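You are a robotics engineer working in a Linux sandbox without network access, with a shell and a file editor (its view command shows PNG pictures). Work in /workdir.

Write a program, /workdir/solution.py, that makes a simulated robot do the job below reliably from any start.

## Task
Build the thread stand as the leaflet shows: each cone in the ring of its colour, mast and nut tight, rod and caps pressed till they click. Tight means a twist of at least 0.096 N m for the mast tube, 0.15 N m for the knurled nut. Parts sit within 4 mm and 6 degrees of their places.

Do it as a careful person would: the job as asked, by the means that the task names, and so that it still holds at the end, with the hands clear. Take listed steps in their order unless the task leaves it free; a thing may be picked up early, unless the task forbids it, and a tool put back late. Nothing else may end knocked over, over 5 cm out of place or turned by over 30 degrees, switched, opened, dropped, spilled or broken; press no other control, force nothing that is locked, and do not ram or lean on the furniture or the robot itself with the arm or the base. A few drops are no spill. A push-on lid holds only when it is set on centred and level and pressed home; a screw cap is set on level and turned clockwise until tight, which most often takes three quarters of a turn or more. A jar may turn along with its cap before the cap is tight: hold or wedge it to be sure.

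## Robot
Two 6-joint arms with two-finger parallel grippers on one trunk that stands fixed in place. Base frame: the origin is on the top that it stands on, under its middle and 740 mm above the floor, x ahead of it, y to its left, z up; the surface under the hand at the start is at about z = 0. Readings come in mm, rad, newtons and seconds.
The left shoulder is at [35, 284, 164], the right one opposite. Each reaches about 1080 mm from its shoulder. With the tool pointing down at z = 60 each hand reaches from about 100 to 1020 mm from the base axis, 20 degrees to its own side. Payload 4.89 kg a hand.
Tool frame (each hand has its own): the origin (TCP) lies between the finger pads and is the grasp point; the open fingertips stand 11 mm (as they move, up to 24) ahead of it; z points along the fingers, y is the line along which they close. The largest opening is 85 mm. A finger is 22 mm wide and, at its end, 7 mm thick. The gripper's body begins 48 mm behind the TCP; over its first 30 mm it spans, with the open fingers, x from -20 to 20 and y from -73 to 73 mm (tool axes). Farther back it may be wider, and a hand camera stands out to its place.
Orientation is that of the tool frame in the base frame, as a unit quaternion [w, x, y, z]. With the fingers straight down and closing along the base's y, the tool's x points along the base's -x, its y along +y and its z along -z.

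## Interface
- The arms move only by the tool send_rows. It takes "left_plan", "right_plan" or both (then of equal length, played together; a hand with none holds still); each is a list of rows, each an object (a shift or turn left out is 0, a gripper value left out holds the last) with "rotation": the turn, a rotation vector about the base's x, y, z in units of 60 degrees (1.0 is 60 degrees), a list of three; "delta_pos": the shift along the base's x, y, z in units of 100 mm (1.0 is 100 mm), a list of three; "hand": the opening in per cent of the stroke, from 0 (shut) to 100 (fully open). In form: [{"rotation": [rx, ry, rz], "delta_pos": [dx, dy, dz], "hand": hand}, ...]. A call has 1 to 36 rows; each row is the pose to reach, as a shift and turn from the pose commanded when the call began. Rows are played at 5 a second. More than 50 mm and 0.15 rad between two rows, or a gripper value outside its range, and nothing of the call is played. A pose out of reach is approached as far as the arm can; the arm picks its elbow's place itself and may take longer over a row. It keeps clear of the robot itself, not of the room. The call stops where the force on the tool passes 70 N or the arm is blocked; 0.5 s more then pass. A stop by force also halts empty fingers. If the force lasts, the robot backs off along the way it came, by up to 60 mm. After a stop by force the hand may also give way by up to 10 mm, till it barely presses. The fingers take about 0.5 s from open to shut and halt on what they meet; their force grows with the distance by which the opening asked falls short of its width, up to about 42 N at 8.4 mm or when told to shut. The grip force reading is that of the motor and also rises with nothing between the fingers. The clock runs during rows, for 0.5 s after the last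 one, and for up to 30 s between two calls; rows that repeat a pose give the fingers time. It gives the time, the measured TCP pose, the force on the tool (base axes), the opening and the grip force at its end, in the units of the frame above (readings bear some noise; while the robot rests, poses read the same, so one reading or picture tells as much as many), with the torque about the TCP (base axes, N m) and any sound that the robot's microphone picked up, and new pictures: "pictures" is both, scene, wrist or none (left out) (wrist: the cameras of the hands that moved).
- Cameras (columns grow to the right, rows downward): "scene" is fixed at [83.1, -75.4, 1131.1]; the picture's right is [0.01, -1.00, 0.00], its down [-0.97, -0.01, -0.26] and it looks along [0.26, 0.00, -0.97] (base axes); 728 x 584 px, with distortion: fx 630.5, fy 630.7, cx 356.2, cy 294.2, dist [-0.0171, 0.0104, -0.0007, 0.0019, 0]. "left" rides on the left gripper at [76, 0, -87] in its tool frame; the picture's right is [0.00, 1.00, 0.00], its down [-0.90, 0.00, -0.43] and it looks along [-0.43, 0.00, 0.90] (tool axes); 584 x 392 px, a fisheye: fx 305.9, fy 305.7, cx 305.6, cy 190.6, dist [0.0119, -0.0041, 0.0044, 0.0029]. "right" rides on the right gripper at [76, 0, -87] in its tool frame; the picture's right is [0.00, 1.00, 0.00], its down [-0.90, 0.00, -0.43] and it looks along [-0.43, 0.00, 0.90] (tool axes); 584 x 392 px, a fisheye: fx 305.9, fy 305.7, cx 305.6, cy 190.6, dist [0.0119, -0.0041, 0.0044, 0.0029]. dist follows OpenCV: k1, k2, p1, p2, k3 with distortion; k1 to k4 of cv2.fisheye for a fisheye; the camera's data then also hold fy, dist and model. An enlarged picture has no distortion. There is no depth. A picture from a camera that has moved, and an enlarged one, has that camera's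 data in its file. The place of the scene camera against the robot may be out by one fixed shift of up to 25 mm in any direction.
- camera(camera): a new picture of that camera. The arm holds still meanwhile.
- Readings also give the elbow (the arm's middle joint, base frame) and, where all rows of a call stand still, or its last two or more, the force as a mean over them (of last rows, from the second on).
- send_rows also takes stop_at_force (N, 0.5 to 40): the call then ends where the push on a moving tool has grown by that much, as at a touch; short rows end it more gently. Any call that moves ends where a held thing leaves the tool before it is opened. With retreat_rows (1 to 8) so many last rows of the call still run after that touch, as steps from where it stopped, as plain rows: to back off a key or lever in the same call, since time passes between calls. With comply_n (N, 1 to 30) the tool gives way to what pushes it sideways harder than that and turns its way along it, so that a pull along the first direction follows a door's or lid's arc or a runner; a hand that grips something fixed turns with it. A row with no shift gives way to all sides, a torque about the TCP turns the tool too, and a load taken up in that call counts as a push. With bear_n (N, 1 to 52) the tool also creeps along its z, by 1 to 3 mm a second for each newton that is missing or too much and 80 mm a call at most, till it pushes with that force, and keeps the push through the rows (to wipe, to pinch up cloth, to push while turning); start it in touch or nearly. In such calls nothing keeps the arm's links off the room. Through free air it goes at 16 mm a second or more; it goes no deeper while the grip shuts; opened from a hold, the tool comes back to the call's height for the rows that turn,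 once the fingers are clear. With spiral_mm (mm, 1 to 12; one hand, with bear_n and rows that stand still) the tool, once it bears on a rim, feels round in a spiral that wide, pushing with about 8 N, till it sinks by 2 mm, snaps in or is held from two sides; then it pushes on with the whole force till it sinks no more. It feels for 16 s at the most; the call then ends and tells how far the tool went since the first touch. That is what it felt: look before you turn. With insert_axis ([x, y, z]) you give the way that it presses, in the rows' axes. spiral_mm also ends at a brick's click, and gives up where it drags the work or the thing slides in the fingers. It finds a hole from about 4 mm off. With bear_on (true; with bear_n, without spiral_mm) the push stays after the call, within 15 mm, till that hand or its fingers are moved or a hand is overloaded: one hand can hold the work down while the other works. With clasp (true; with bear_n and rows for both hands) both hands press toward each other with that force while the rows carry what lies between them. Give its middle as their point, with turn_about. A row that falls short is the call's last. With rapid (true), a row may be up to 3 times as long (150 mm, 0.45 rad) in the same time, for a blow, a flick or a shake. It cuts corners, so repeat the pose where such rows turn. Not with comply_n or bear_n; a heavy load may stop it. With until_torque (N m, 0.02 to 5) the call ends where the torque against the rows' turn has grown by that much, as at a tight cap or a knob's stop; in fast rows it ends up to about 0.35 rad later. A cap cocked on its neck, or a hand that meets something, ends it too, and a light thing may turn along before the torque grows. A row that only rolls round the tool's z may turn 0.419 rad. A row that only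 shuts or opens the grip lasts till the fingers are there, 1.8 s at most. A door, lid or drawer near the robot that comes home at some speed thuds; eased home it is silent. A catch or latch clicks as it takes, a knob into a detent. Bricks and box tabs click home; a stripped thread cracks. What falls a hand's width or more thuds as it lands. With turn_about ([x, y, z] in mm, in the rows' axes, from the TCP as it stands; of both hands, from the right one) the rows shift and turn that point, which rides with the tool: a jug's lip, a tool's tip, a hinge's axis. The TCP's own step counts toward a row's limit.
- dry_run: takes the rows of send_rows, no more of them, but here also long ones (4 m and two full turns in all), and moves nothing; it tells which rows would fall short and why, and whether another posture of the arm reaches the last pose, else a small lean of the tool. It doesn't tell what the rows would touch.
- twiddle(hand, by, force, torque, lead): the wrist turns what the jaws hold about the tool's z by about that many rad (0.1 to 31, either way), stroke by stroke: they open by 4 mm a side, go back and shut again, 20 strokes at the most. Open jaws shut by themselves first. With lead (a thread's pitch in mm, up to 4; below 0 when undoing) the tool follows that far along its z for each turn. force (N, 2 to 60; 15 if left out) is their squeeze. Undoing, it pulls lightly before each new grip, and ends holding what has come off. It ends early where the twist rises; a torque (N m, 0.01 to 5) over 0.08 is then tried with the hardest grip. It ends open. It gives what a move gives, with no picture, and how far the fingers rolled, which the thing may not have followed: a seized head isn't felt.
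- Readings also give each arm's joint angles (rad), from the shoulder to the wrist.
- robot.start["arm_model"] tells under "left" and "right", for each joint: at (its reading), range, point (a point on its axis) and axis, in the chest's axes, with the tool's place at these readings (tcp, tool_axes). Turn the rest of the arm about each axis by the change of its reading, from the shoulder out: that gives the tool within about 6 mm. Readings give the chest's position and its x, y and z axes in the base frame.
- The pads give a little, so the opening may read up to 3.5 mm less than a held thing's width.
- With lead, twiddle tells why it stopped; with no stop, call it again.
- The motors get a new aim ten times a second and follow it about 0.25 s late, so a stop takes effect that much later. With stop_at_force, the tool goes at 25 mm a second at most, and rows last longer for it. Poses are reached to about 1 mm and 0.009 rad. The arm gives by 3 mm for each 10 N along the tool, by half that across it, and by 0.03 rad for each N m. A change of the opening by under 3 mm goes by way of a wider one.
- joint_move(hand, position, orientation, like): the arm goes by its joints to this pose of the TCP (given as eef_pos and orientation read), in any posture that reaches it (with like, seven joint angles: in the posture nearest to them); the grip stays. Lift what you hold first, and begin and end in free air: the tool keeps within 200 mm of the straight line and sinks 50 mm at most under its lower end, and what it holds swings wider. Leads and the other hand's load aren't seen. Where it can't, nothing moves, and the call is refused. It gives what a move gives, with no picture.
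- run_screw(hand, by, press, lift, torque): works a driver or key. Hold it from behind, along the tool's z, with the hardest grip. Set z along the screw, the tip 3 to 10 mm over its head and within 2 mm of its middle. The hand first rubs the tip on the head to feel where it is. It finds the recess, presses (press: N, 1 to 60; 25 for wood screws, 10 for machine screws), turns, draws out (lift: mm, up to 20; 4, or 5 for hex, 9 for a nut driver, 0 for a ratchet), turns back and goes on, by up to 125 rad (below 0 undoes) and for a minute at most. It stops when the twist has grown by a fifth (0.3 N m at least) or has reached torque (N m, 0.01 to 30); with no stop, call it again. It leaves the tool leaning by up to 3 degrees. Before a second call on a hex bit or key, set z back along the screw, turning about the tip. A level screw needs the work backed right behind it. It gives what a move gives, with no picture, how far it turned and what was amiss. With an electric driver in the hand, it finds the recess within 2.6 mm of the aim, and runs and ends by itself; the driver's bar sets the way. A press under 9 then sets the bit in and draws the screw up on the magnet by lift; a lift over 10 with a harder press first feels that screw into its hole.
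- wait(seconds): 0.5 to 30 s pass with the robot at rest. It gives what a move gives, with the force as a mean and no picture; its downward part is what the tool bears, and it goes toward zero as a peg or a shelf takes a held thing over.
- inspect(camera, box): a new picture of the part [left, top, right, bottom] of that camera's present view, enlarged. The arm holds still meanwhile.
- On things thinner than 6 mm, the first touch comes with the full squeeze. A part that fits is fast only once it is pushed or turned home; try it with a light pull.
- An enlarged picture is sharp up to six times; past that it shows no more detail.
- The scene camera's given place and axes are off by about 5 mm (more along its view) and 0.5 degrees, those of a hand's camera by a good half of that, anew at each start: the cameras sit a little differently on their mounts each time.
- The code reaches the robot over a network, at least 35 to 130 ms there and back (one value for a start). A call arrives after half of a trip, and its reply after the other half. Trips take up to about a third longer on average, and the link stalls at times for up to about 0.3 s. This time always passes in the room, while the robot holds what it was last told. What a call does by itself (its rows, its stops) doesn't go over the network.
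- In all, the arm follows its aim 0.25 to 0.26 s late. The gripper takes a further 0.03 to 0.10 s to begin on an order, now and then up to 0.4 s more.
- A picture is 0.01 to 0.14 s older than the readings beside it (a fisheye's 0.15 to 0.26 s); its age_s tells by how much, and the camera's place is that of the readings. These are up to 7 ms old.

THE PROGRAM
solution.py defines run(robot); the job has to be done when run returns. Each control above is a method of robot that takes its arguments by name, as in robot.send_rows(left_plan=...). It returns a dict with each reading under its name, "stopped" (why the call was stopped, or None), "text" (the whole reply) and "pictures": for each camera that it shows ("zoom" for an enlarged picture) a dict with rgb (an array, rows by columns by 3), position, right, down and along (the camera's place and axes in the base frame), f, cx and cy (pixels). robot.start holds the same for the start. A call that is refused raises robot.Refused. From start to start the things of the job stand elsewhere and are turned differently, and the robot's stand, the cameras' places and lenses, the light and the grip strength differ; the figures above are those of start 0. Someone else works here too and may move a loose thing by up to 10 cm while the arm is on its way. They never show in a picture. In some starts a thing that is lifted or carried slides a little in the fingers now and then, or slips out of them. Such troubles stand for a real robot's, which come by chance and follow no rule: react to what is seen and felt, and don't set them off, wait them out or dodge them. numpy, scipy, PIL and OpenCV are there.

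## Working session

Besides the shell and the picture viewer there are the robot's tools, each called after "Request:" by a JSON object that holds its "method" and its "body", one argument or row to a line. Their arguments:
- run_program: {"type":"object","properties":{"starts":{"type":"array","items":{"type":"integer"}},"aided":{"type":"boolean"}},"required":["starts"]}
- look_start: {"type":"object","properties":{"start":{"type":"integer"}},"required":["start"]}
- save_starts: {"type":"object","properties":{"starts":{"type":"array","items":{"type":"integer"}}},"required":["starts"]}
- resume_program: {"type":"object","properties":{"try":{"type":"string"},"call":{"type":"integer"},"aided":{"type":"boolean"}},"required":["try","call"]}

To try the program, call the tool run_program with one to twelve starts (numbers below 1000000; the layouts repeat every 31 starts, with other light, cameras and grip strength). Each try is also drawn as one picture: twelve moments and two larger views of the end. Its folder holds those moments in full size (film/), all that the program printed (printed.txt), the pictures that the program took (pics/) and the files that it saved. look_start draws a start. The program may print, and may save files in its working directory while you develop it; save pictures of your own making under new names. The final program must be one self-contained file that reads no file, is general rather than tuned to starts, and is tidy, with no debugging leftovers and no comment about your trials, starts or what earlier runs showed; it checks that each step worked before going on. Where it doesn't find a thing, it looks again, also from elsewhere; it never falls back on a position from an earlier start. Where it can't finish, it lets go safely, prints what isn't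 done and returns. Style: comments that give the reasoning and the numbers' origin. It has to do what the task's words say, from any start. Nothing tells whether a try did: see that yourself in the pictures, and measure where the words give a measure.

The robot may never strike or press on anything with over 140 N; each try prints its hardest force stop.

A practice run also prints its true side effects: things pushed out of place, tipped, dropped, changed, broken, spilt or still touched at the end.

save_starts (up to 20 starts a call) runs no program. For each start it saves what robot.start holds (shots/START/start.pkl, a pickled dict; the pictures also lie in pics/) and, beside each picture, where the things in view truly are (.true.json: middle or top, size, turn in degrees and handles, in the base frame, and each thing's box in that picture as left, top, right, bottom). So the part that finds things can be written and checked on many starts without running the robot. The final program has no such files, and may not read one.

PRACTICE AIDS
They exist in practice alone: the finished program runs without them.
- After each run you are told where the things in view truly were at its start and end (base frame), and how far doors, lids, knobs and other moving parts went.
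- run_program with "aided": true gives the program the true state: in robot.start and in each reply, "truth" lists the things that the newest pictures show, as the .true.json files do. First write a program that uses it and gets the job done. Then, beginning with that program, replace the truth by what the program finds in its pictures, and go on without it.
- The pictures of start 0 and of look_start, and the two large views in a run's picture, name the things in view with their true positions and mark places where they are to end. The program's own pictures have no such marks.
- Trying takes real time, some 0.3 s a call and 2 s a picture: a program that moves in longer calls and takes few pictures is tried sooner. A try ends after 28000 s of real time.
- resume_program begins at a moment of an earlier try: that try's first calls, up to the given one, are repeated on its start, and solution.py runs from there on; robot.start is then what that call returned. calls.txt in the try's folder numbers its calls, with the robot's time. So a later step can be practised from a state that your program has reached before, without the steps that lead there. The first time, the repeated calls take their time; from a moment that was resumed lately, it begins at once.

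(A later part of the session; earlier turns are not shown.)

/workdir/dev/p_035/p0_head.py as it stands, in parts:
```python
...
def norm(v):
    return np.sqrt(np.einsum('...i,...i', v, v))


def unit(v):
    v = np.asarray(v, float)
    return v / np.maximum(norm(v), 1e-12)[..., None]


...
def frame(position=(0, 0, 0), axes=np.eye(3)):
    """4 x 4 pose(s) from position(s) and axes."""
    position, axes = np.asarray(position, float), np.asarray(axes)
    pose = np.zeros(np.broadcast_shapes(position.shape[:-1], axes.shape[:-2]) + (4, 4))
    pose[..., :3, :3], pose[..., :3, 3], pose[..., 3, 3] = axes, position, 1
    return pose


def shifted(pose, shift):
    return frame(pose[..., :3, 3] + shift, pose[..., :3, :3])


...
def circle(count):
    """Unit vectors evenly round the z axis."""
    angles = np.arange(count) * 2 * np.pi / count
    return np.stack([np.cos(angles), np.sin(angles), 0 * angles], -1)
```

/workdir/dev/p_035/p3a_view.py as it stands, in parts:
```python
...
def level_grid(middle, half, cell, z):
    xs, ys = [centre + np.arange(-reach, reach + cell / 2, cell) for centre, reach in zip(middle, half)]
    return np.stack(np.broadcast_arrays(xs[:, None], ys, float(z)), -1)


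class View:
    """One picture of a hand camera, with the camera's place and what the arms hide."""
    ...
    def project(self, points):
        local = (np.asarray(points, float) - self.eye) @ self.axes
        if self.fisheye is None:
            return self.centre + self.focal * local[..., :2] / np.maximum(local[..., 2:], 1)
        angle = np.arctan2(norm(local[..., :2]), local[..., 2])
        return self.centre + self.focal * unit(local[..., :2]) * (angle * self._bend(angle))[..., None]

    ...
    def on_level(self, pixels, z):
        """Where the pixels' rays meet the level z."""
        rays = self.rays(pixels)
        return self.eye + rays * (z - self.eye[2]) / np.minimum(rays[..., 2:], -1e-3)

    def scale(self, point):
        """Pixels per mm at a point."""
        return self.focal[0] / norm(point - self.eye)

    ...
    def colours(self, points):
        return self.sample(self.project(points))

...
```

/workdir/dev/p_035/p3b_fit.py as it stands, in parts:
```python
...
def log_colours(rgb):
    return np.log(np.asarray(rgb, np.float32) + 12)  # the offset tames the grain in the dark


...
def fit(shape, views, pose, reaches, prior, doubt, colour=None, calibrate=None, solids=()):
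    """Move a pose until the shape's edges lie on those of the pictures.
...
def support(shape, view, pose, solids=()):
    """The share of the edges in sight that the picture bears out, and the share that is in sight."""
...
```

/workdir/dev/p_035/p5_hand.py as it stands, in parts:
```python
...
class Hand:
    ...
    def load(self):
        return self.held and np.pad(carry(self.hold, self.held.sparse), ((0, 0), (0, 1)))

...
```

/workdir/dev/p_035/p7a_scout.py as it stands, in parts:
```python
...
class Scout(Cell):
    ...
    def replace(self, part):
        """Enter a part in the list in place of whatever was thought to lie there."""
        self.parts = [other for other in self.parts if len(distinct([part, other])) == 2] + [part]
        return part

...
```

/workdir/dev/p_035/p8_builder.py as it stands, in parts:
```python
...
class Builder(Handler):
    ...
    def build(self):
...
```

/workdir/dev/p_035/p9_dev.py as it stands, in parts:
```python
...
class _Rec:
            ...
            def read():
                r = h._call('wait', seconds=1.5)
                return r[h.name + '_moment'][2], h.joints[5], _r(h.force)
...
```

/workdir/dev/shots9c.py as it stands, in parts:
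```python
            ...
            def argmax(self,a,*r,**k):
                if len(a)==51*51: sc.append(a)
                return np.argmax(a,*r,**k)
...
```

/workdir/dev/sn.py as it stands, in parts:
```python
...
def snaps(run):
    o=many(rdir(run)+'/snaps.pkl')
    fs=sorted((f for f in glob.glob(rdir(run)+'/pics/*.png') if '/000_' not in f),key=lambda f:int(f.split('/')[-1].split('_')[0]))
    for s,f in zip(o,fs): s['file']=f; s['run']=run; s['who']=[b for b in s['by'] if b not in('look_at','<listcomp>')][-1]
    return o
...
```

```bash
cd /workdir; for s in 215 216 219 222; do echo == $s; wc -l < runs/035_start$s/calls.txt; python3 - <<E
import json,glob,re,numpy as np
d='runs/035_start$s'
L=[l.split() for l in open(d+'/calls.txt')]
seq=''.join({'send_rows':'s','wait':'w','inspect':'i','camera':'c','dry_run':'d','twiddle':'T'}.get(l[3],'?') for l in L)
for i in range(750,min(len(seq),1250),100): print(i+1,seq[i:i+100])
E
done; cat runs/035_start215/pics/996_zoom.json; cat dev/show.py
```

```text
== 215
1035
751 wiiisswwssswssswssswsssdswiiisswssswssswssswssswssswssssssdswidswwidswidsdsssdsdswwiiisswssswssssssd
851 swwidswidswidsdsssdsdswwiiisswswisswswisswswisswswwisswsssdswiiiiidswiiiiidswiiiiidswiiiiidswiiiiids
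951 wwiiiiidswiiiiidswiiiiidswiiiiidswiiiiiidsdswidswiiiiidsdsswidsswiiiiiiiiiddsssssddss
== 216
1089
751 isswssssssdswwidsdswwidswidsdsssdsdswiiisswwssswwssssssdswwidswwidswidsdsssdsdswwiiisswsssssssdswids
851 wwidswidsdsssdsdswwiiisswsssssssdswidswwidswidsdsssdsdswwiiisswswisswswisswsssdswiiiiisswswisswsssss
951 ssdswwidsssssssssdswwidswwidswidsdsssdsddswwiiisswssssdswidsdswidswidddsdsssdswwiddssssdswwidswwidsd
1051 sssdsdswiiisswwssswssTTTTTssdswwidswids
== 219
1010
751 dswiiisswssswssswssswsssssssdswwidswwidswwidsdsssdsdswwiiisswwswwisswswisswwsssdswwiiiidswiiisswswis
851 swwswisswsssdswwiiiiidswiiiiidswiiiiidswiiiiidswiiiiidswiiiiidswiiiiidswwiiiiiidsdswidswiiiiiidddswi
951 iiiiidsdswidswiiiiidsdswidswiiiiidsdswwidswiiiiiiiiidssssdds
== 222
1062
751 iisswwssssssdswwidswidswidsdsssdsdswwiiisswwsssssssdswidswidswidsdsssdsdswwiiisswswisswwswisswswwiss
851 wwsssdswwiiiiisswwswisswswisswwswwisswwswisswwsssdswwiiiiidswiiiiidswwiiiiidswiiiiidswiiiiidswiiiiid
951 swwiiiiidswiiiiidswiiiiiidsdswidswiiiiidsddswidddswiiiiisswssdsdswidswiiisswssdddsdsswidsswiiisswwss
1051 wiiiiisssdds
{"position": [359.2, 6.3, 388.6], "right": [-0.879, -0.4744, 0.0494], "down": [-0.3821, 0.7624, 0.5223], "along": [-0.2854, 0.4401, -0.8514], "f": 1124.9, "cx": 303.6, "cy": 207.4, "age_s": 0.197}# dev/show.py size cols run:n[,n..] ... : pictures with the believed things drawn in
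import sys; sys.path.insert(0,'/workdir/dev')
from sn import *
S=build(); ims=[]
for a in sys.argv[3:]:
    run,ns=a.split(':'); SN=snaps(run)
    for n in ns.split(','):
        i=min(range(len(SN)),key=lambda i:abs(SN[i]['n']-int(n.rstrip('+-')))); s=SN[i]; v=view(S,s); b,h=state(S,s)
        b2,_=state(S,SN[min(i+1,len(SN)-1)]) if n.endswith('+') else (b,h); h2=getattr(b2,h.name)
        th=[(p.kind,p.pose) for p in b2.parts if v.sees(p.middle[None])[0]]
        if h.held: th.append((h.held,h.pose_in(v)@h2.hold))
        im=draw(v,[] if n.endswith('-') else th); cv2.putText(im,f"{run[4:]}:{s['n']} {s['who']}",(5,22),0,.8,(255,255,0),2); ims.append(im)
mont(ims,'/tmp/m.png',int(sys.argv[2]),int(sys.argv[1]))
```

```bash
cd /workdir; cat > dev/m2.py <<'E'
import sys,glob,cv2,numpy as np
sys.path.insert(0,'/workdir/dev')
size,cols=int(sys.argv[1]),int(sys.argv[2]); ims=[]
for a in sys.argv[3:]:
    run,rng=a.split(':'); lo,hi=map(int,rng.split('-')); d='/workdir/runs/%s_start%s'%tuple(run.split('_'))
    fs=sorted((int(f.split('/')[-1].split('_')[0]),f) for f in glob.glob(d+'/pics/*.png'))
    for n,f in fs:
        if lo<=n<=hi:
            im=cv2.imread(f); k=size/max(im.shape[:2]); im=cv2.resize(im,None,fx=k,fy=k,interpolation=cv2.INTER_AREA)
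            c=np.zeros((size,size,3),np.uint8); c[:im.shape[0],:im.shape[1]]=im[:size,:size]; cv2.putText(c,f'{run[4:]}:{n}',(3,16),0,.55,(0,255,255),2); ims.append(c)
while len(ims)%cols: ims.append(np.zeros((size,size,3),np.uint8))
cv2.imwrite('/tmp/m.png',np.vstack([np.hstack(ims[i:i+cols]) for i in range(0,len(ims),cols)]))
E
python3 dev/m2.py 400 4 035_215:870-914
```

```text
(no output)
```

View /tmp/m.png

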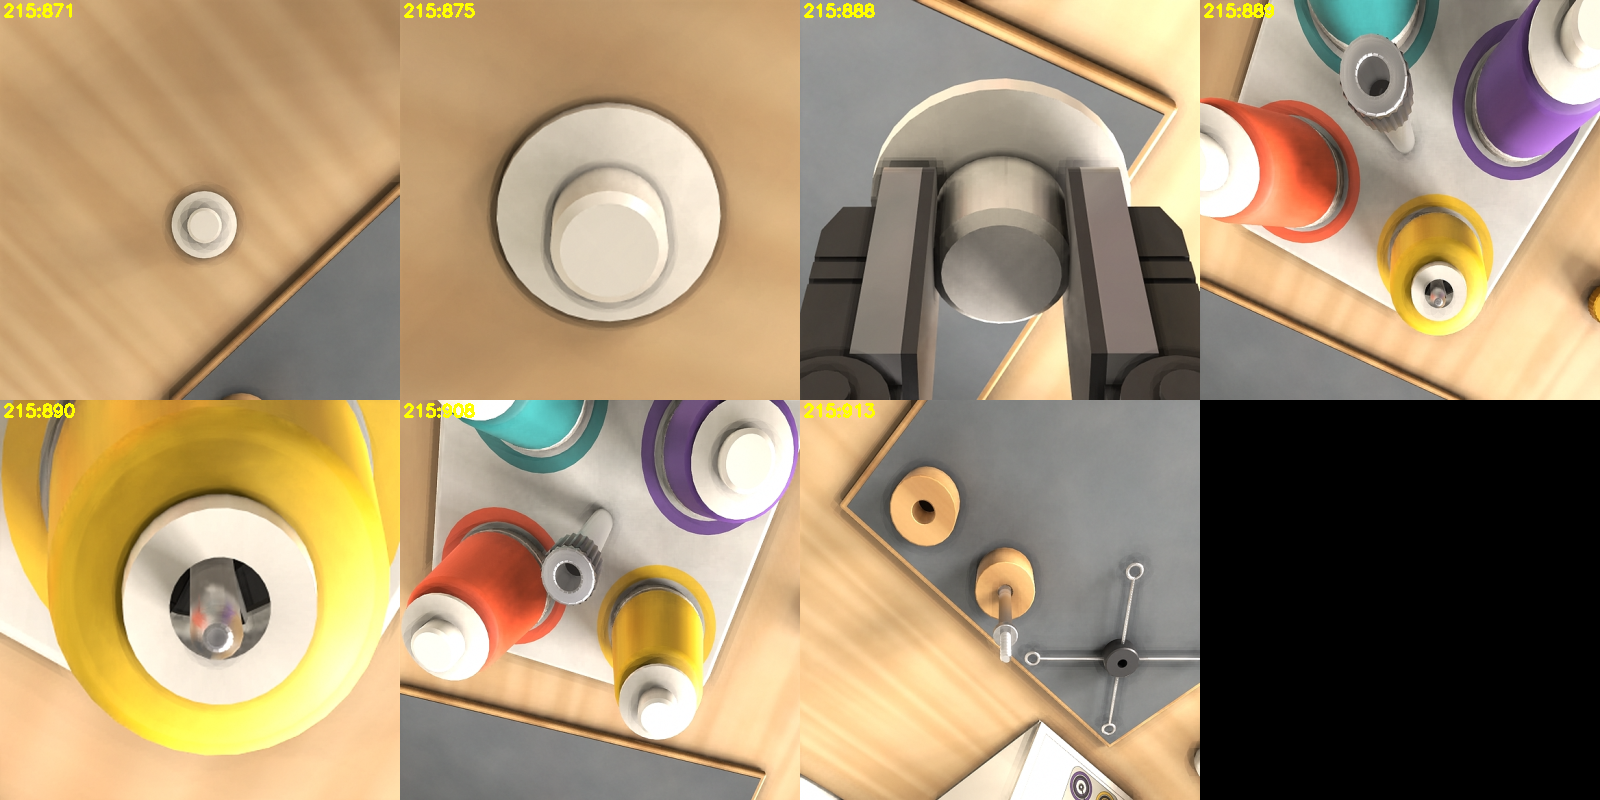

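```bash
cd /workdir; python3 dev/m2.py 400 4 035_215:925-978
```

```text
(no output)
```

View /tmp/m.png

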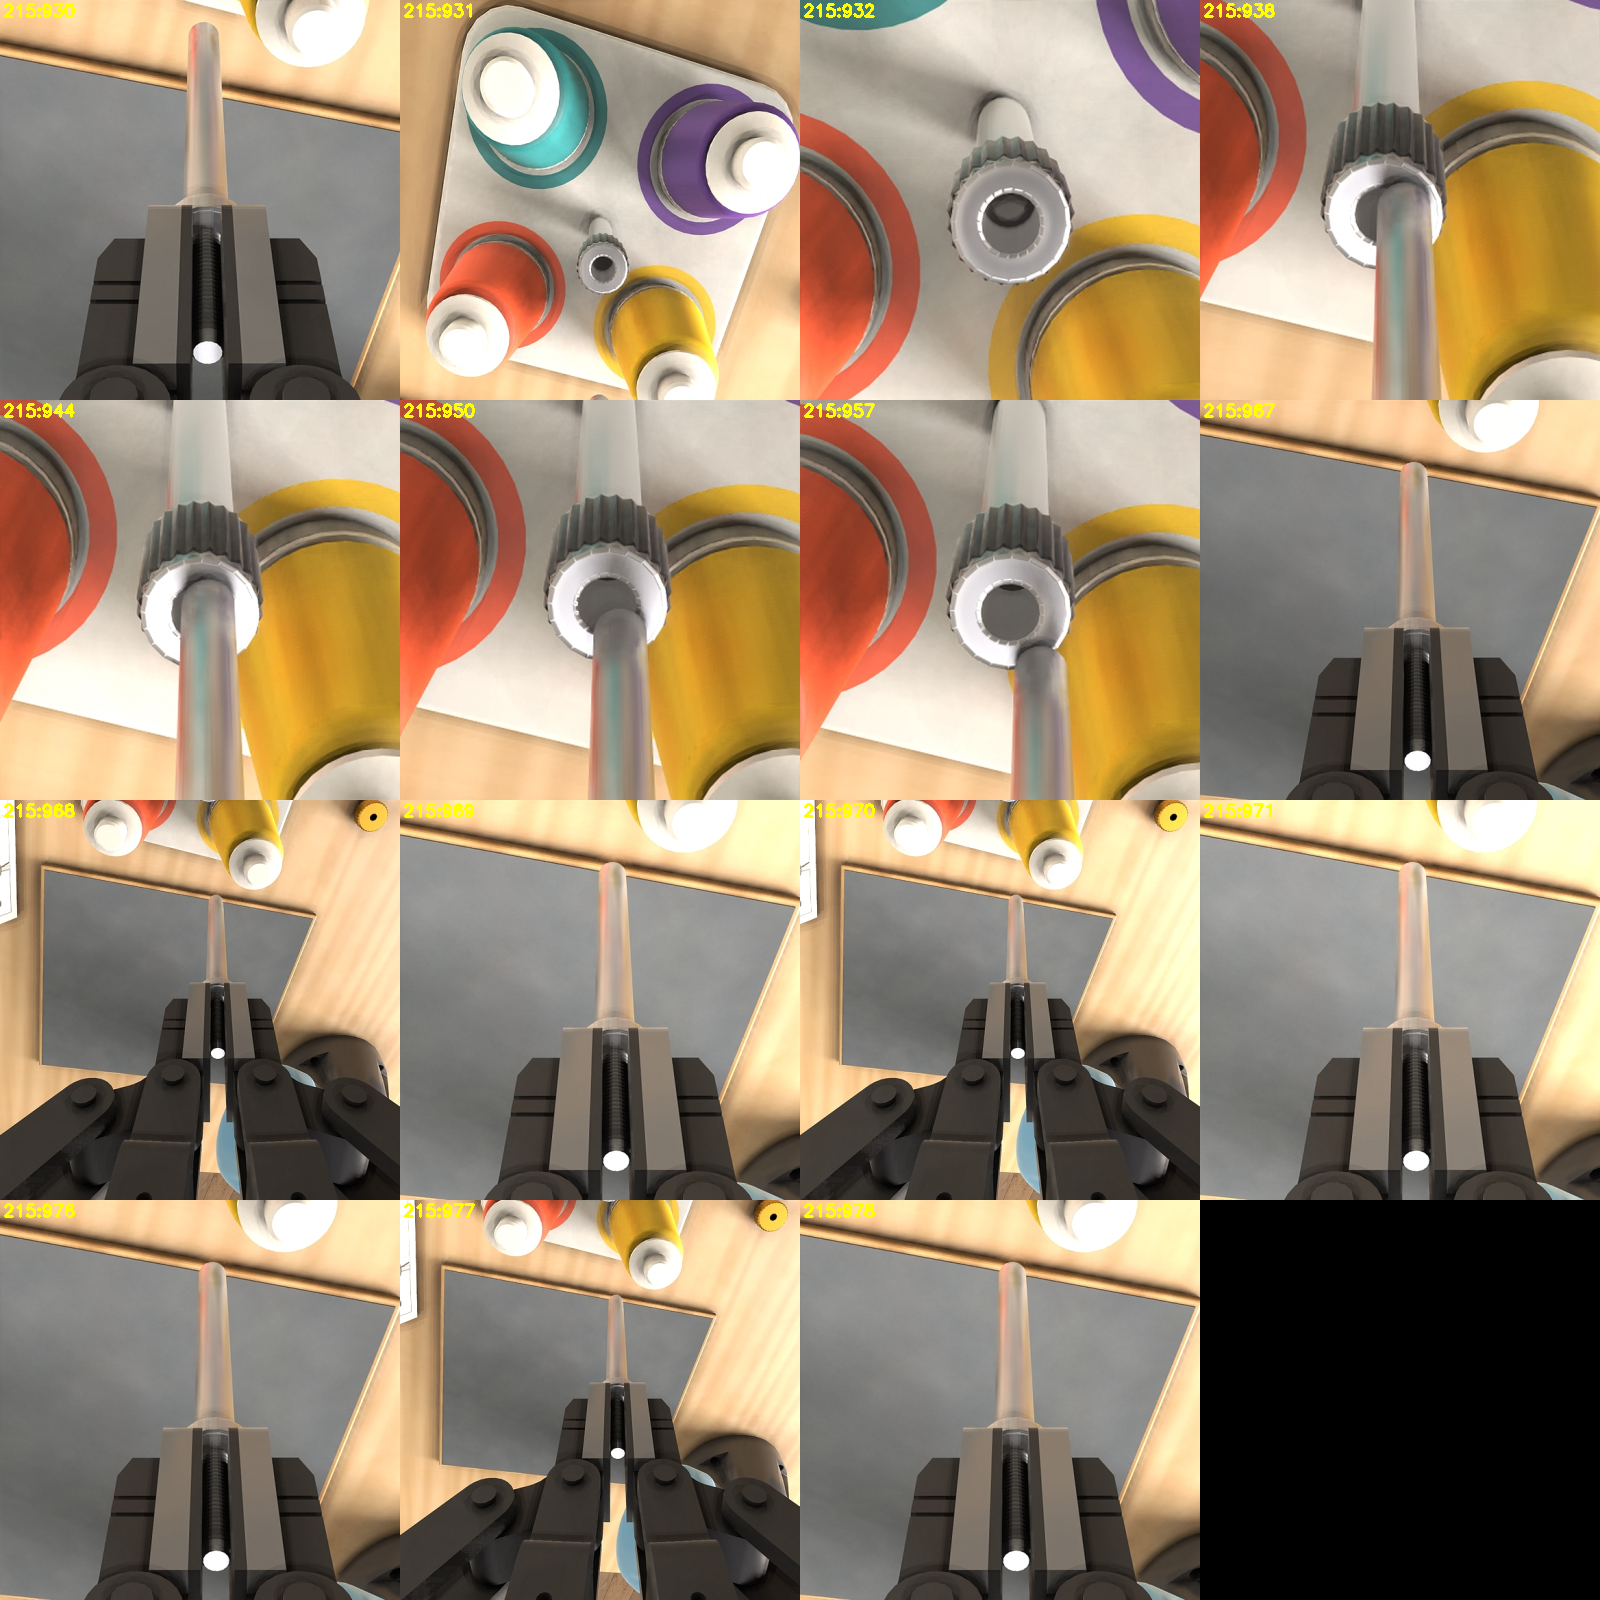

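```bash
cd /workdir; export OMP_NUM_THREADS=1 OPENBLAS_NUM_THREADS=1; python3 dev/pecks.py rod 027 030 031 | cut -c1-170; grep -n "MAST\b\|ROD\b" dev/p/p2a* | cut -c1-220; grep -n "class View" -A75 dev/p/p3a* | cut -c1-140; cat dev/sn.py
```

```text
124 r T z-1.5 [0.7,1.0,123.2] -1.0,-0.3
125 r T z-0.2 [0.6,-0.8,125.6] 0.5,0.5
126 r F z0.5 [-1.6,-0.9,123.8] 1.1,0.3 -0.5,0.6 0.2,-1.6 0.5,-1.4
126 r F z0.6 [-1.5,-0.8,123.9] 1.7,0.6 0.7,-0.3 -0.4,0.1 0.2,0.3 -0.5,-1.6 0.9,-1.5 -1.1,1.5 0.6,0.6 2.1,-1.1 1.3,2.5
126 r T z0.1 [-1.3,-0.9,124.1] 0.5,1.2 -0.6,0.2 -0.2,-1.1 1.1,-0.4 -1.7,0.6 1.1,0.4 -2.0,-1.4
127 r T z-4.4 [1.3,-0.7,123.9] -2.1,-0.1
128 r T z-1.2 [-1.9,1.0,122.8] -0.1,0.5 -1.4,-0.4
129 r T z0.0 [-0.3,-0.9,124.6] -0.9,-0.7
130 r T z-1.1 [1.3,0.2,124.2] -0.8,0.7
131 r F z-1.1 [1.1,-1.3,122.6] -0.4,-0.6 -1.8,0.1 -0.7,1.4 0.2,-0.4
131 r T z-1.1 [3.3,-1.4,122.5] -0.1,-0.1
132 r T z2.5 [-1.2,0.3,123.1] 1.5,-0.2
133 r T z0.2 [0.1,1.3,123.9] 0.4,-0.5
134 r T z2.7 [0.2,0.9,123.1] 1.7,-0.3
135 r T z-0.6 [0.1,0.6,124.0] 0.9,0.2
157 r F z-6.2 [-88.8,-3.0,57.0] 
157 r F z-6.0 [-87.5,-2.4,60.2] 
157 r F z-4.8 [-89.1,-3.0,58.4] 
157 r F z-5.7 [-87.9,-2.1,59.6] 
157 r F z-4.7 [-90.9,-2.9,54.1] 
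157 r F z-4.9 [-93.2,-2.8,51.0] 
157 r F z-3.6 [-96.2,-1.5,45.7] 
157 r F z-9.2 [-66.5,-2.8,99.3] 
157 r F z-8.6 [-66.9,-3.3,98.9] 
157 r F z-8.4 [-69.1,-4.0,97.1] 
157 r F z-8.5 [-71.5,-3.7,94.7] 
157 r F z-7.2 [-75.8,-3.0,90.7] 
157 r F z-8.6 [-75.8,-2.9,90.6] 
157 r F z-8.2 [-75.8,-3.0,90.7] 
157 r F z-7.7 [-76.0,-3.0,90.7] 
157 r F z-7.5 [-76.2,-3.1,90.9] 
157 r F z-7.8 [-76.2,-3.0,91.2] 
157 r F z-8.3 [-76.2,-2.9,91.1] 
157 r F z-8.6 [-76.2,-2.5,91.0] 
157 r F z-8.2 [-76.8,-2.6,90.4] 
157 r F z-8.2 [-76.1,-2.5,91.0] 
157 r F z-8.0 [-76.3,-2.7,91.0] 
157 r F z-8.9 [-76.1,-2.6,90.9] 
157 r F z-8.6 [-76.3,-2.9,90.9] 
157 r F z-8.0 [-76.3,-3.0,90.8] 
157 r F z-8.4 [-76.4,-3.0,90.9] 
157 r F z-8.5 [-76.3,-2.9,90.9] 
165 r T z-1.1 [0.6,-0.9,124.2] -0.9,0.3
168 r T z0.4 [-0.2,0.4,122.8] 0.7,-0.0
173 r T z-0.9 [0.7,0.9,123.9] -0.6,0.3
175 r T z-2.6 [2.4,1.4,123.2] -1.0,-0.3
176 r T z1.7 [-0.2,-1.6,123.1] 1.7,-0.6 0.5,0.5 1.2,1.3 1.1,-1.1
178 r T z-1.2 [0.9,-0.3,122.7] -1.2,-0.4
180 r F z1.4 [0.1,-1.2,123.2] 0.4,-0.3 0.8,-0.1 1.6,0.3 -0.3,1.6
180 r T z0.4 [2.2,-1.0,123.8] 0.3,-0.4
181 r F z0.0 [0.8,-0.9,123.5] -0.4,0.1 1.1,-0.4 -0.4,1.1 -1.0,-1.3
181 r T z-0.4 [1.4,-0.8,123.5] -0.6,-0.1 -0.3,0.4 -0.4,-0.8 0.1,0.2 0.9,-0.5 -1.7,0.7
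183 l T z-2.7 [-0.1,0.3,121.9] -1.3,0.5
184 r T z-0.4 [-0.5,-0.8,123.1] 0.4,-0.5
185 r F z1.8 [1.5,-1.6,124.7] 0.7,0.3 0.7,0.3 1.5,0.2 1.2,-0.9
185 r T z1.1 [1.8,-1.6,125.4] 0.7,0.3 0.5,-0.9 2.1,1.1 0.2,0.7 2.0,-0.7 -1.2,0.5
157 r F z1.7 [0.6,0.8,123.5] 0.8,-0.3 0.8,-0.3 2.2,0.6 0.2,1.6
157 r T z1.4 [2.0,0.8,123.8] 0.7,0.0 1.8,0.2 0.9,-0.7 -0.1,1.1
190 r T z-1.1 [-0.5,-0.7,123.7] -1.0,-0.0
198 r F z-3.1 [-2.0,-1.4,124.3] -2.2,0.9 -2.4,-0.6 -1.6,-0.6 -4.1,0.6
198 r T z-3.5 [-1.9,-1.3,124.3] -2.6,0.0 -2.9,-1.2
200 r F z1.6 [-1.5,-0.5,124.5] 0.8,-0.1 1.8,-0.0 0.4,0.7 1.1,-1.5
200 r F z1.7 [-0.2,-0.4,124.6] 2.5,0.8 1.3,1.0 1.1,-0.4 0.1,-0.5 2.1,-1.5 -0.2,0.7 2.9,-0.8 0.4,-1.4 0.5,1.6 1.6,-0.7
200 r F z2.6 [2.5,-0.3,123.1] 1.4,0.3 2.6,-0.3 1.8,-1.8 3.1,-0.3 1.8,0.8 0.3,-1.1 0.5,0.8 2.7,1.8 1.4,-0.9 4.7,1.0 4.0,-1.8 1.7,1.6 -0.2,-0.2 0.5,2.4 3.6,0.8 2.7,-1.7
200 r F z2.6 [5.7,-0.3,122.7] 1.4,-0.6 2.2,0.1 1.1,0.4 3.2,0.6
200 r F z2.0 [3.8,-0.4,123.5] 1.5,-0.6 1.7,0.7 0.3,0.3 2.4,-0.9 0.3,-1.5 2.2,0.5 1.3,1.7 -0.2,0.1 1.1,-2.3 3.0,0.4
200 r F z1.7 [7.1,-0.4,123.5] 0.8,0.0 2.2,0.1 0.9,-1.4 0.5,1.5 0.4,0.0 -0.5,0.1 2.6,1.0 2.8,-0.5 2.0,-1.2 -0.7,-1.8 1.9,0.8 -0.6,1.5 1.4,2.7 1.5,-2.5 -1.9,0.2 3.0,2.0
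200 r F z-12.2 [-1.5,0.7,123.6] 
200 r F z-12.1 [3.3,0.1,124.4] 
200 r F z-12.1 [0.6,0.4,124.2] 
200 r F z-12.2 [3.7,-0.2,124.0] 
200 r F z-12.0 [3.1,0.1,124.1] 
200 r T z2.8 [10.0,-0.3,123.8] 1.6,-0.8 1.4,0.2 3.3,0.4 1.5,1.2 -0.0,-0.9 4.5,-1.2
200 r F z-12.0 [10.3,0.1,124.2] 
200 r T z2.2 [16.0,-0.5,123.2] 1.7,-1.4 3.7,-0.1
200 r F z1.8 [24.3,-0.6,122.4] 1.4,-0.2 -0.1,-0.8 0.3,0.1 1.0,0.7
200 r F z-11.2 [15.1,0.1,123.2] 
200 r T z2.1 [23.5,-0.6,122.1] -0.3,0.3 0.8,0.2 1.1,-0.4 1.6,0.8 3.0,-0.4 1.2,-0.9 3.6,2.0
200 r T z1.1 [29.1,-0.2,121.1] 0.7,-0.2 3.4,0.7
200 r F z-11.6 [33.9,-0.6,119.1] 
200 r F z-11.1 [28.5,0.3,121.3] 
200 r F z-10.9 [28.0,0.1,123.0] 
200 r F z-11.3 [28.3,0.1,123.1] 
200 r F z-11.7 [28.0,0.2,123.1] 
200 r F z-11.8 [36.4,-0.3,118.8] 
201 r T z2.3 [-0.0,-0.2,124.6] 2.1,0.5
202 r T z-2.2 [2.9,-0.2,123.9] -2.5,-0.4 -1.4,-0.1
203 r F z0.4 [-1.6,0.1,123.5] -0.3,0.4 0.3,0.2 0.7,-0.9 1.5,1.2
203 r T z0.8 [-1.0,0.4,123.3] 0.1,0.7
205 r T z-1.0 [1.0,-0.1,124.0] -0.3,-0.4
208 r T z-1.8 [0.3,-0.5,123.1] -1.4,0.9 -1.1,0.4
210 r T z-0.2 [-1.2,-0.1,124.2] 0.3,0.3
213 r T z0.5 [-0.2,-0.0,122.8] 0.5,0.9 0.9,-0.1 0.9,-0.7
mast [(-1, 1), (1, 30), (2, 5), (3, 1)]
pad [(-1, 4), (1, 137), (2, 4), (4, 1), (5, 1), (8, 1)]
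holder [(-1, 11), (1, 123), (2, 12), (3, 6), (4, 2), (9, 1)]
cone [(1, 144)]
cap [(-1, 6), (1, 124), (2, 17), (4, 2), (6, 1)]
rod [(-1, 56), (1, 23), (2, 6), (3, 1), (4, 2), (6, 3), (7, 2)]
guide [(1, 30), (2, 2), (4, 1)]
nut [(1, 28), (2, 5)]
128:MAST = Kind('mast', None, [[(9.5, 122), (9.5, 148), (9.15, 150)], [(6, 0), (6, 122)]], 4.1, [1.55], coloured=0)
136:ROD = Kind('rod', None, [[(4, 0), (4, 93)], [(7, 93), (7, 96)], [(3, 96), (3, 121), (2, 122)]], 0.0, [1.54],
147:ORDER = [MAST] + 4 * [PAD] + 4 * [HOLDER] + list(CONES.values()) + 4 * [CAP] + [ROD, GUIDE, NUT]
152:SEATS = {MAST: Seat(STUD_TOP, 21.0, BASE_TOP), PAD: Seat(SPINDLE_TOP, BASE_TOP, BASE_TOP),
154:         CAP: Seat(SPINDLE_TOP, 130.0, 128.4), ROD: Seat(166.0, 142.0, 141.0),
160:    return kind in (MAST, ROD) and pose[2, 2] < 0.9
169:        self.in_block = kind in (MAST, ROD) and not toppled(kind, pose)
8:class View:
9-    """One picture of a hand camera, with the camera's place and what the arms hide."""
10-
11-    def __init__(self, picture, correction, balls):
12-        self.rgb = np.asarray(picture['rgb'], np.uint8)
13-        self.size = np.array(self.rgb.shape[1::-1])
14-        self.focal = np.array([picture['f'], picture.get('fy', picture['f'])], float)
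15-        self.centre = np.array([picture['cx'], picture['cy']], float)
16-        self.fisheye = list(picture['dist']) if picture.get('model') == 'fisheye' else None
17-        axes = np.array([picture['right'], picture['down'], picture['along']], float).T
18-        self.given = frame(picture['position'], rotation(turn_of(axes)))
19-        self.balls = balls
20-        self.correct(correction)
21-
22-    def correct(self, correction):
23-        """Apply the mount's error: a shift and a turn in the camera's own axes."""
24-        pose = self.given @ frame(correction[:3], rotation(correction[3:]))
25-        self.eye, self.axes = pose[:3, 3], pose[:3, :3]
26-
27-    def _bend(self, angle):
28-        return np.polyval(self.fisheye[::-1] + [1], angle ** 2)
29-
30-    def project(self, points):
31-        local = (np.asarray(points, float) - self.eye) @ self.axes
32-        if self.fisheye is None:
33-            return self.centre + self.focal * local[..., :2] / np.maximum(local[..., 2:], 1)
34-        angle = np.arctan2(norm(local[..., :2]), local[..., 2])
35-        return self.centre + self.focal * unit(local[..., :2]) * (angle * self._bend(angle))[..., None]
36-
37-    def rays(self, pixels):
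38-        flat = (np.asarray(pixels, float) - self.centre) / self.focal
39-        if self.fisheye is not None:
40-            angle = norm(flat)
41-            for _ in range(3):
42-                angle = norm(flat) / self._bend(angle)
43-            flat = unit(flat) * np.tan(angle)[..., None]
44-        return unit(np.concatenate([flat, np.ones_like(flat[..., :1])], -1)) @ self.axes.T
45-
46-    def on_level(self, pixels, z):
47-        """Where the pixels' rays meet the level z."""
48-        rays = self.rays(pixels)
49-        return self.eye + rays * (z - self.eye[2]) / np.minimum(rays[..., 2:], -1e-3)
50-
51-    def scale(self, point):
52-        """Pixels per mm at a point."""
53-        return self.focal[0] / norm(point - self.eye)
54-
55-    def sees(self, points, border=3):
56-        pixels = self.project(points)
57-        inside = ((pixels > border) & (pixels < self.size - 1 - border)).all(-1)
58-        inside[inside] = ~behind(self.balls, self.eye, points[inside])
59-        return inside
60-
61-    def sample(self, pixels):
62-        """Colours between the pixels."""
63-        pixels = np.clip(pixels, 0, self.size - 1.001)
64-        x, y = np.moveaxis(pixels.astype(int), -1, 0)
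65-        across, down = np.moveaxis(pixels % 1, -1, 0)[..., None].astype(np.float32)
66-        upper, lower = [(1 - across) * self.rgb[row, x] + across * self.rgb[row, x + 1] for row in (y, y + 1)]
67-        return (1 - down) * upper + down * lower
68-
69-    def colours(self, points):
70-        return self.sample(self.project(points))
71-
72-    def plan(self, middle, half, cell, z):
73-        """The level z as a map, rows along x and columns along y: its points, their colours, which are in sight."""
74-        grid = level_grid(middle, half, cell, z)
75-        every = max(1, int(8 / cell))
76-        seen = cv2.resize(self.sees(grid[::every, ::every]).astype(np.float32), grid.shape[1::-1])
77-        return grid, self.colours(grid), seen > 0.99
78-
79-
# snapshots of whole-program runs: snaps(S,run) -> list of dicts with .view ; state(S,run,snap) -> Builder at that moment
import sys; sys.path.insert(0,'/workdir/dev')
from ds import *
def many(f):
    f=open(f,'rb'); o=[]
    while True:
        try: o.append(pickle.load(f))
        except Exception: return o
def rdir(run): return run if run.startswith('/') else '/workdir/runs/'+run.replace('_','_start')
def snaps(run):
    o=many(rdir(run)+'/snaps.pkl')
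    fs=sorted((f for f in glob.glob(rdir(run)+'/pics/*.png') if '/000_' not in f),key=lambda f:int(f.split('/')[-1].split('_')[0]))
    for s,f in zip(o,fs): s['file']=f; s['run']=run; s['who']=[b for b in s['by'] if b not in('look_at','<listcomp>')][-1]
    return o
def kinds(S): return {k.name:k for k in S.ORDER}
def view(S,s):
    v=S.View.__new__(S.View); v.__dict__.update(s['view']); v.file=s['file']
    v.rgb=cv2.imread(v.file)[...,::-1].copy(); return v
def trays(s): return s['bench'].get('trays',s['bench']['middle']+np.array([[0,290,8],[0,-290,8]]))
def state(S,s):
    class R:
        start=pickle.load(open(rdir(s['run'])+'/start.pkl','rb'))
        class Refused(Exception): pass
    b=S.Builder(R); K=kinds(S); b.left.readings.update(s['readings'])
    for h in b.hands: h.__dict__.update(s['hands'][h.name]); h.held=h.held and K[h.held]
    if s['bench']: b.bench=S.Bench(trays(s))
    if s['stand']: b.bench.stand=S.Stand(s['stand'][0]); b.stand.colours=s['stand'][1]; b.stand.on_pins=[(K[k],p) for k,p in s['stand'][2]]
    b.parts=[S.Part(K[k],p,m) for k,p,m in s['parts']]; b.to_do=[K[k] for k in s['to_do']] if 'to_do' in s else S.ORDER[s['done']:]
    return b,getattr(b,s['hand'])
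def at(S,run,n):
    s=[s for s in snaps(run) if s['n']==n][0]; return (s,view(S,s),*state(S,s))
def draw(v,things,crop=None,k=1):
    im=cv2.resize(v.rgb,None,fx=k,fy=k,interpolation=cv2.INTER_CUBIC)
    for shape,pose in things:
        for p in (v.project(shape.edges(v,pose).points)+.5)*k-.5: cv2.circle(im,tuple(int(round(x*8)) for x in p),7,(255,0,255),-1,cv2.LINE_AA,3)
    if crop is not None:
        px=v.project(crop)*k; lo=np.maximum(px.min(0),0).astype(int); hi=px.max(0).astype(int); im=im[lo[1]:hi[1],lo[0]:hi[0]]
    return im
def P(p): return f'{p.kind.name}{p.middle.round().astype(int).tolist()} t{np.degrees(np.arccos(min(1,p.pose[2,2]))):.0f} m{p.merit:.2f}'
```

```bash
cd /workdir; export OMP_NUM_THREADS=1 OPENBLAS_NUM_THREADS=1; cat > dev/sf_data.py <<'E'
# data set of the foot sightings of run 035
import sys,json; sys.path.insert(0,'/workdir/dev')
from sn import *
S=build(); out=[]
for d in sorted(glob.glob('/workdir/runs/035_start*')):
    L=[l.split() for l in open(d+'/calls.txt')]
    seq=''.join({'send_rows':'s','wait':'w','inspect':'i','camera':'i','dry_run':'d','twiddle':'T'}.get(l[3],'?') for l in L)
    fs=sorted((f for f in glob.glob(d+'/pics/*.png') if '/000_' not in f),key=lambda f:int(f.split('/')[-1].split('_')[0]))
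    idx=[i for i,c in enumerate(seq) if c=='i']; assert len(idx)==len(fs),(len(idx),len(fs))
    import re
    pin=None; k=0
    for j,i in enumerate(idx):
        if j<200: continue
        gap=seq[idx[j-1]+1:i]
        if re.fullmatch(r'ssw+sw+',gap):
            def V(f):
                p=json.load(open(f[:-4]+'.json')); p['rgb']=cv2.imread(f)[...,::-1].copy(); return S.View(p,np.zeros(6),np.zeros((0,4)))
            v=V(fs[j])
            if not re.fullmatch(r'ssw+sw+',seq[idx[j-2]+1:idx[j-1]]):
                pv=V(fs[j-1]); pin=pv.on_level((pv.size-1)/2,158.0); k=0
            prior=S.frame([pin[0],pin[1],16.0])
            pose=S.fit(S.MAST,[v],prior,(4,2.5,1.5,1,0.6),prior,(3,3,0.4,0.005,0.005,0.01))
            foot=v.on_level((v.size-1)/2,166.0)+(pose[:3,3]-prior[:3,3])*[1,1,0]
            out.append(dict(name=d[-3:]+':'+str(k),file=fs[j],mouth=pose[:3,3]+[0,0,150],foot=foot,k=k)); k+=1
pickle.dump(out,open('/tmp/sf.pkl','wb')); print(len(out),[o['name'] for o in out])
E
python3 dev/sf_data.py
cat > dev/sf_eval.py <<'E'
import sys,json; sys.path.insert(0,'/workdir/dev')
from sn import *
S=build(); D=pickle.load(open('/tmp/sf.pkl','rb')); ims=[]
def old(v,mouth,foot):
    rim=S.circle(40)[S.circle(40)@(v.eye-mouth)>0]
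    places=S.level_grid(foot[:2],(5,5),0.2,mouth[2]).reshape(-1,3)
    inside,outside=[S.log_colours(v.colours(places[:,None]+r*rim)).mean(-1) for r in (3.6,4.4)]
    sc=np.clip((inside-outside)/.25,-1,1).mean(1); return places[np.argmax(sc)],sc.max()
f=old
if len(sys.argv)>1: exec(open(sys.argv[1]).read())
for o in D:
    p=json.load(open(o['file'][:-4]+'.json')); p['rgb']=cv2.imread(o['file'])[...,::-1].copy(); v=S.View(p,np.zeros(6),np.zeros((0,4)))
    foot,sc=f(v,o['mouth'],o['foot']); im=v.rgb.copy()
    for c,r,col in ((o['mouth'],4.1,(0,255,0)),(foot,4,(255,0,255))):
        for q in v.project(c+r*S.circle(14)): cv2.circle(im,tuple(int(x) for x in q),3,col,-1)
    c=v.project(o['mouth']).astype(int); h=int(13*v.scale(o['mouth'])); im=im[max(c[1]-h,0):c[1]+h,max(c[0]-h,0):c[0]+h]
    im=cv2.resize(im,(200,200),interpolation=cv2.INTER_AREA); cv2.putText(im,f"{o['name']} {sc:.2f}",(3,16),0,.55,(255,255,0),2); ims.append(im)
while len(ims)%8: ims.append(0*ims[0])
cv2.imwrite('/tmp/m.png',np.vstack([np.hstack(ims[i:i+8]) for i in range(0,len(ims),8)])[...,::-1])
E
python3 dev/sf_eval.py
```

```text
0 []Traceback (most recent call last):
  File "/workdir/dev/sf_eval.py", line 19, in <module>
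    cv2.imwrite('/tmp/m.png',np.vstack([np.hstack(ims[i:i+8]) for i in range(0,len(ims),8)])[...,::-1])
                             ~~~~~~~~~^^^^^^^^^^^^^^^^^^^^^^^^^^^^^^^^^^^^^^^^^^^^^^^^^^^^^^
    return _nx.concatenate(arrs, 0, dtype=dtype, casting=casting)
           ~~~~~~~~~~~~~~~^^^^^^^^^^^^^^^^^^^^^^^^^^^^^^^^^^^^^^^
ValueError: need at least one array to concatenate
```

View /tmp/m.png

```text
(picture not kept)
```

```bash
cd /workdir; export OMP_NUM_THREADS=1 OPENBLAS_NUM_THREADS=1; sed -i 's/if j<200/if j<100/' dev/sf_data.py; python3 dev/sf_data.py; python3 dev/sf_eval.py
```

```text
29 ['214:0', '215:0', '215:1', '215:2', '215:3', '216:0', '216:1', '216:0', '217:0', '218:0', '218:1', '219:0', '219:1', '219:0', '219:1', '220:0', '221:0', '222:0', '222:1', '222:2', '222:0', '222:1', '222:2', '222:3', '223:0', '224:0', '224:1', '224:0', '225:0']
```

View /tmp/m.png

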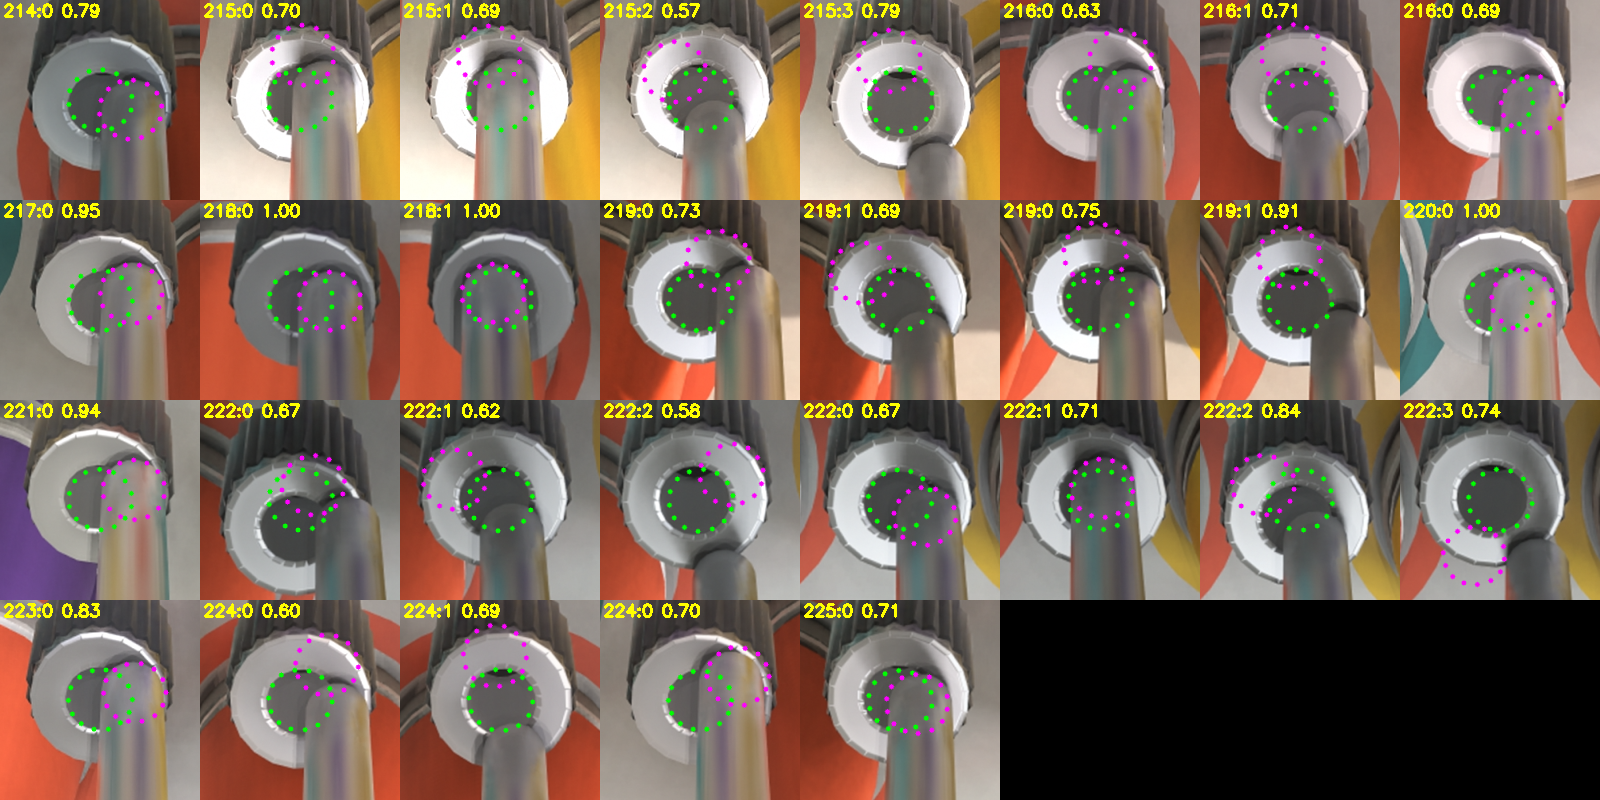

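```bash
cd /workdir; export OMP_NUM_THREADS=1 OPENBLAS_NUM_THREADS=1; python3 - <<'E'
import re
s=open('dev/sf_data.py').read()
s=s.replace("            out.append(","            if k: foot=foot0+(v.eye-eye0+pose[:3,3]-m0)*[1,1,0]\n            else: foot0,eye0,m0=foot,v.eye,pose[:3,3]\n            out.append(")
s=s.replace("pose=S.fit(S.MAST,[v],prior,(4,2.5,1.5,1,0.6),prior,(3,3,0.4,0.005,0.005,0.01))",
"pose=max((S.fit(S.MAST,[v],S.shifted(prior,(x,y,0)),(2.5,1.5,1,0.6),S.shifted(prior,(x,y,0)),(3,3,0.4,0.005,0.005,0.01)) for x in (-2.5,0,2.5) for y in (-2.5,0,2.5)),key=lambda p:S.support(S.MAST,v,p)[0])")
open('dev/sf_data.py','w').write(s)
E
python3 dev/sf_data.py >/dev/null
cat > /tmp/f1.py <<'E'
def f(v,mouth,foot):
    x=S.unit((v.eye-foot)*[1,1,0]); y=np.cross(S.UP,x)
    rim=S.circle(40)[S.circle(40)@x>0]
    g=S.level_grid((0,0),(4,1.6),0.2,0).reshape(-1,3); places=foot+g[:,:1]*x+g[:,1:2]*y
    inside,outside=[S.log_colours(v.colours(places[:,None]+r*rim)).mean(-1) for r in (3.6,4.4)]
    on=S.norm(places[:,None]+4.4*rim-mouth)<8.3
    sc=(np.clip((inside-outside)/.25,-1,1)*on).sum(1)/np.maximum(on.sum(1),12)
    i=np.argmax(sc); far=S.norm(g-g[i])>1.5
    print(o['name'],g[i][:2].round(1),round(sc[i],2),'second',round(sc[far].max(),2),on[i].sum())
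    return places[i],sc[i]
E
python3 dev/sf_eval.py /tmp/f1.py
```

```text
214:0 [-0.2 -0.4] 0.82 second 0.24 18
215:0 [0.6 1.2] 0.68 second 0.27 20
215:1 [0.  0.8] 0.67 second 0.22 20
215:2 [1.  0.8] 0.44 second 0.11 20
215:3 [1.  0.8] 0.75 second 0.4 9
216:0 [-0.2  0.6] 0.6 second 0.18 20
216:1 [ 0.  -0.2] 0.37 second 0.07 20
216:0 [-0.2 -0.8] 0.94 second 0.23 16
217:0 [ 0.8 -0.2] 0.99 second 0.22 14
218:0 [0.6 0.4] 1.0 second 0.26 20
218:1 [1.2 1. ] 1.0 second 0.21 20
219:0 [-0.6 -1.2] 0.8 second 0.29 12
219:1 [-1.4 -0.8] 0.42 second 0.09 20
219:0 [-1.2 -0.6] 0.67 second 0.32 17
219:1 [ 1.2 -0.8] 0.61 second 0.2 15
220:0 [0.4 0.8] 1.0 second 0.27 20
221:0 [1. 1.] 1.0 second 0.32 14
222:0 [2.  0.2] 0.71 second 0.39 13
222:1 [2.8 1.6] 0.43 second 0.18 20
222:2 [2.4 0.4] 0.75 second 0.41 9
222:0 [2.6 1.2] 0.71 second 0.21 20
222:1 [4.  0.6] 0.58 second 0.24 20
222:2 [4.  0.4] 0.56 second 0.1 20
222:3 [3.2 1.6] 0.68 second 0.37 10
223:0 [0.6 0.2] 0.98 second 0.34 15
224:0 [ 0.  -0.6] 0.84 second 0.25 16
224:1 [ 0.  -0.6] 0.55 second 0.14 18
224:0 [ 0.8 -0.2] 0.97 second 0.46 12
225:0 [1.6 1. ] 0.68 second 0.27 20
```

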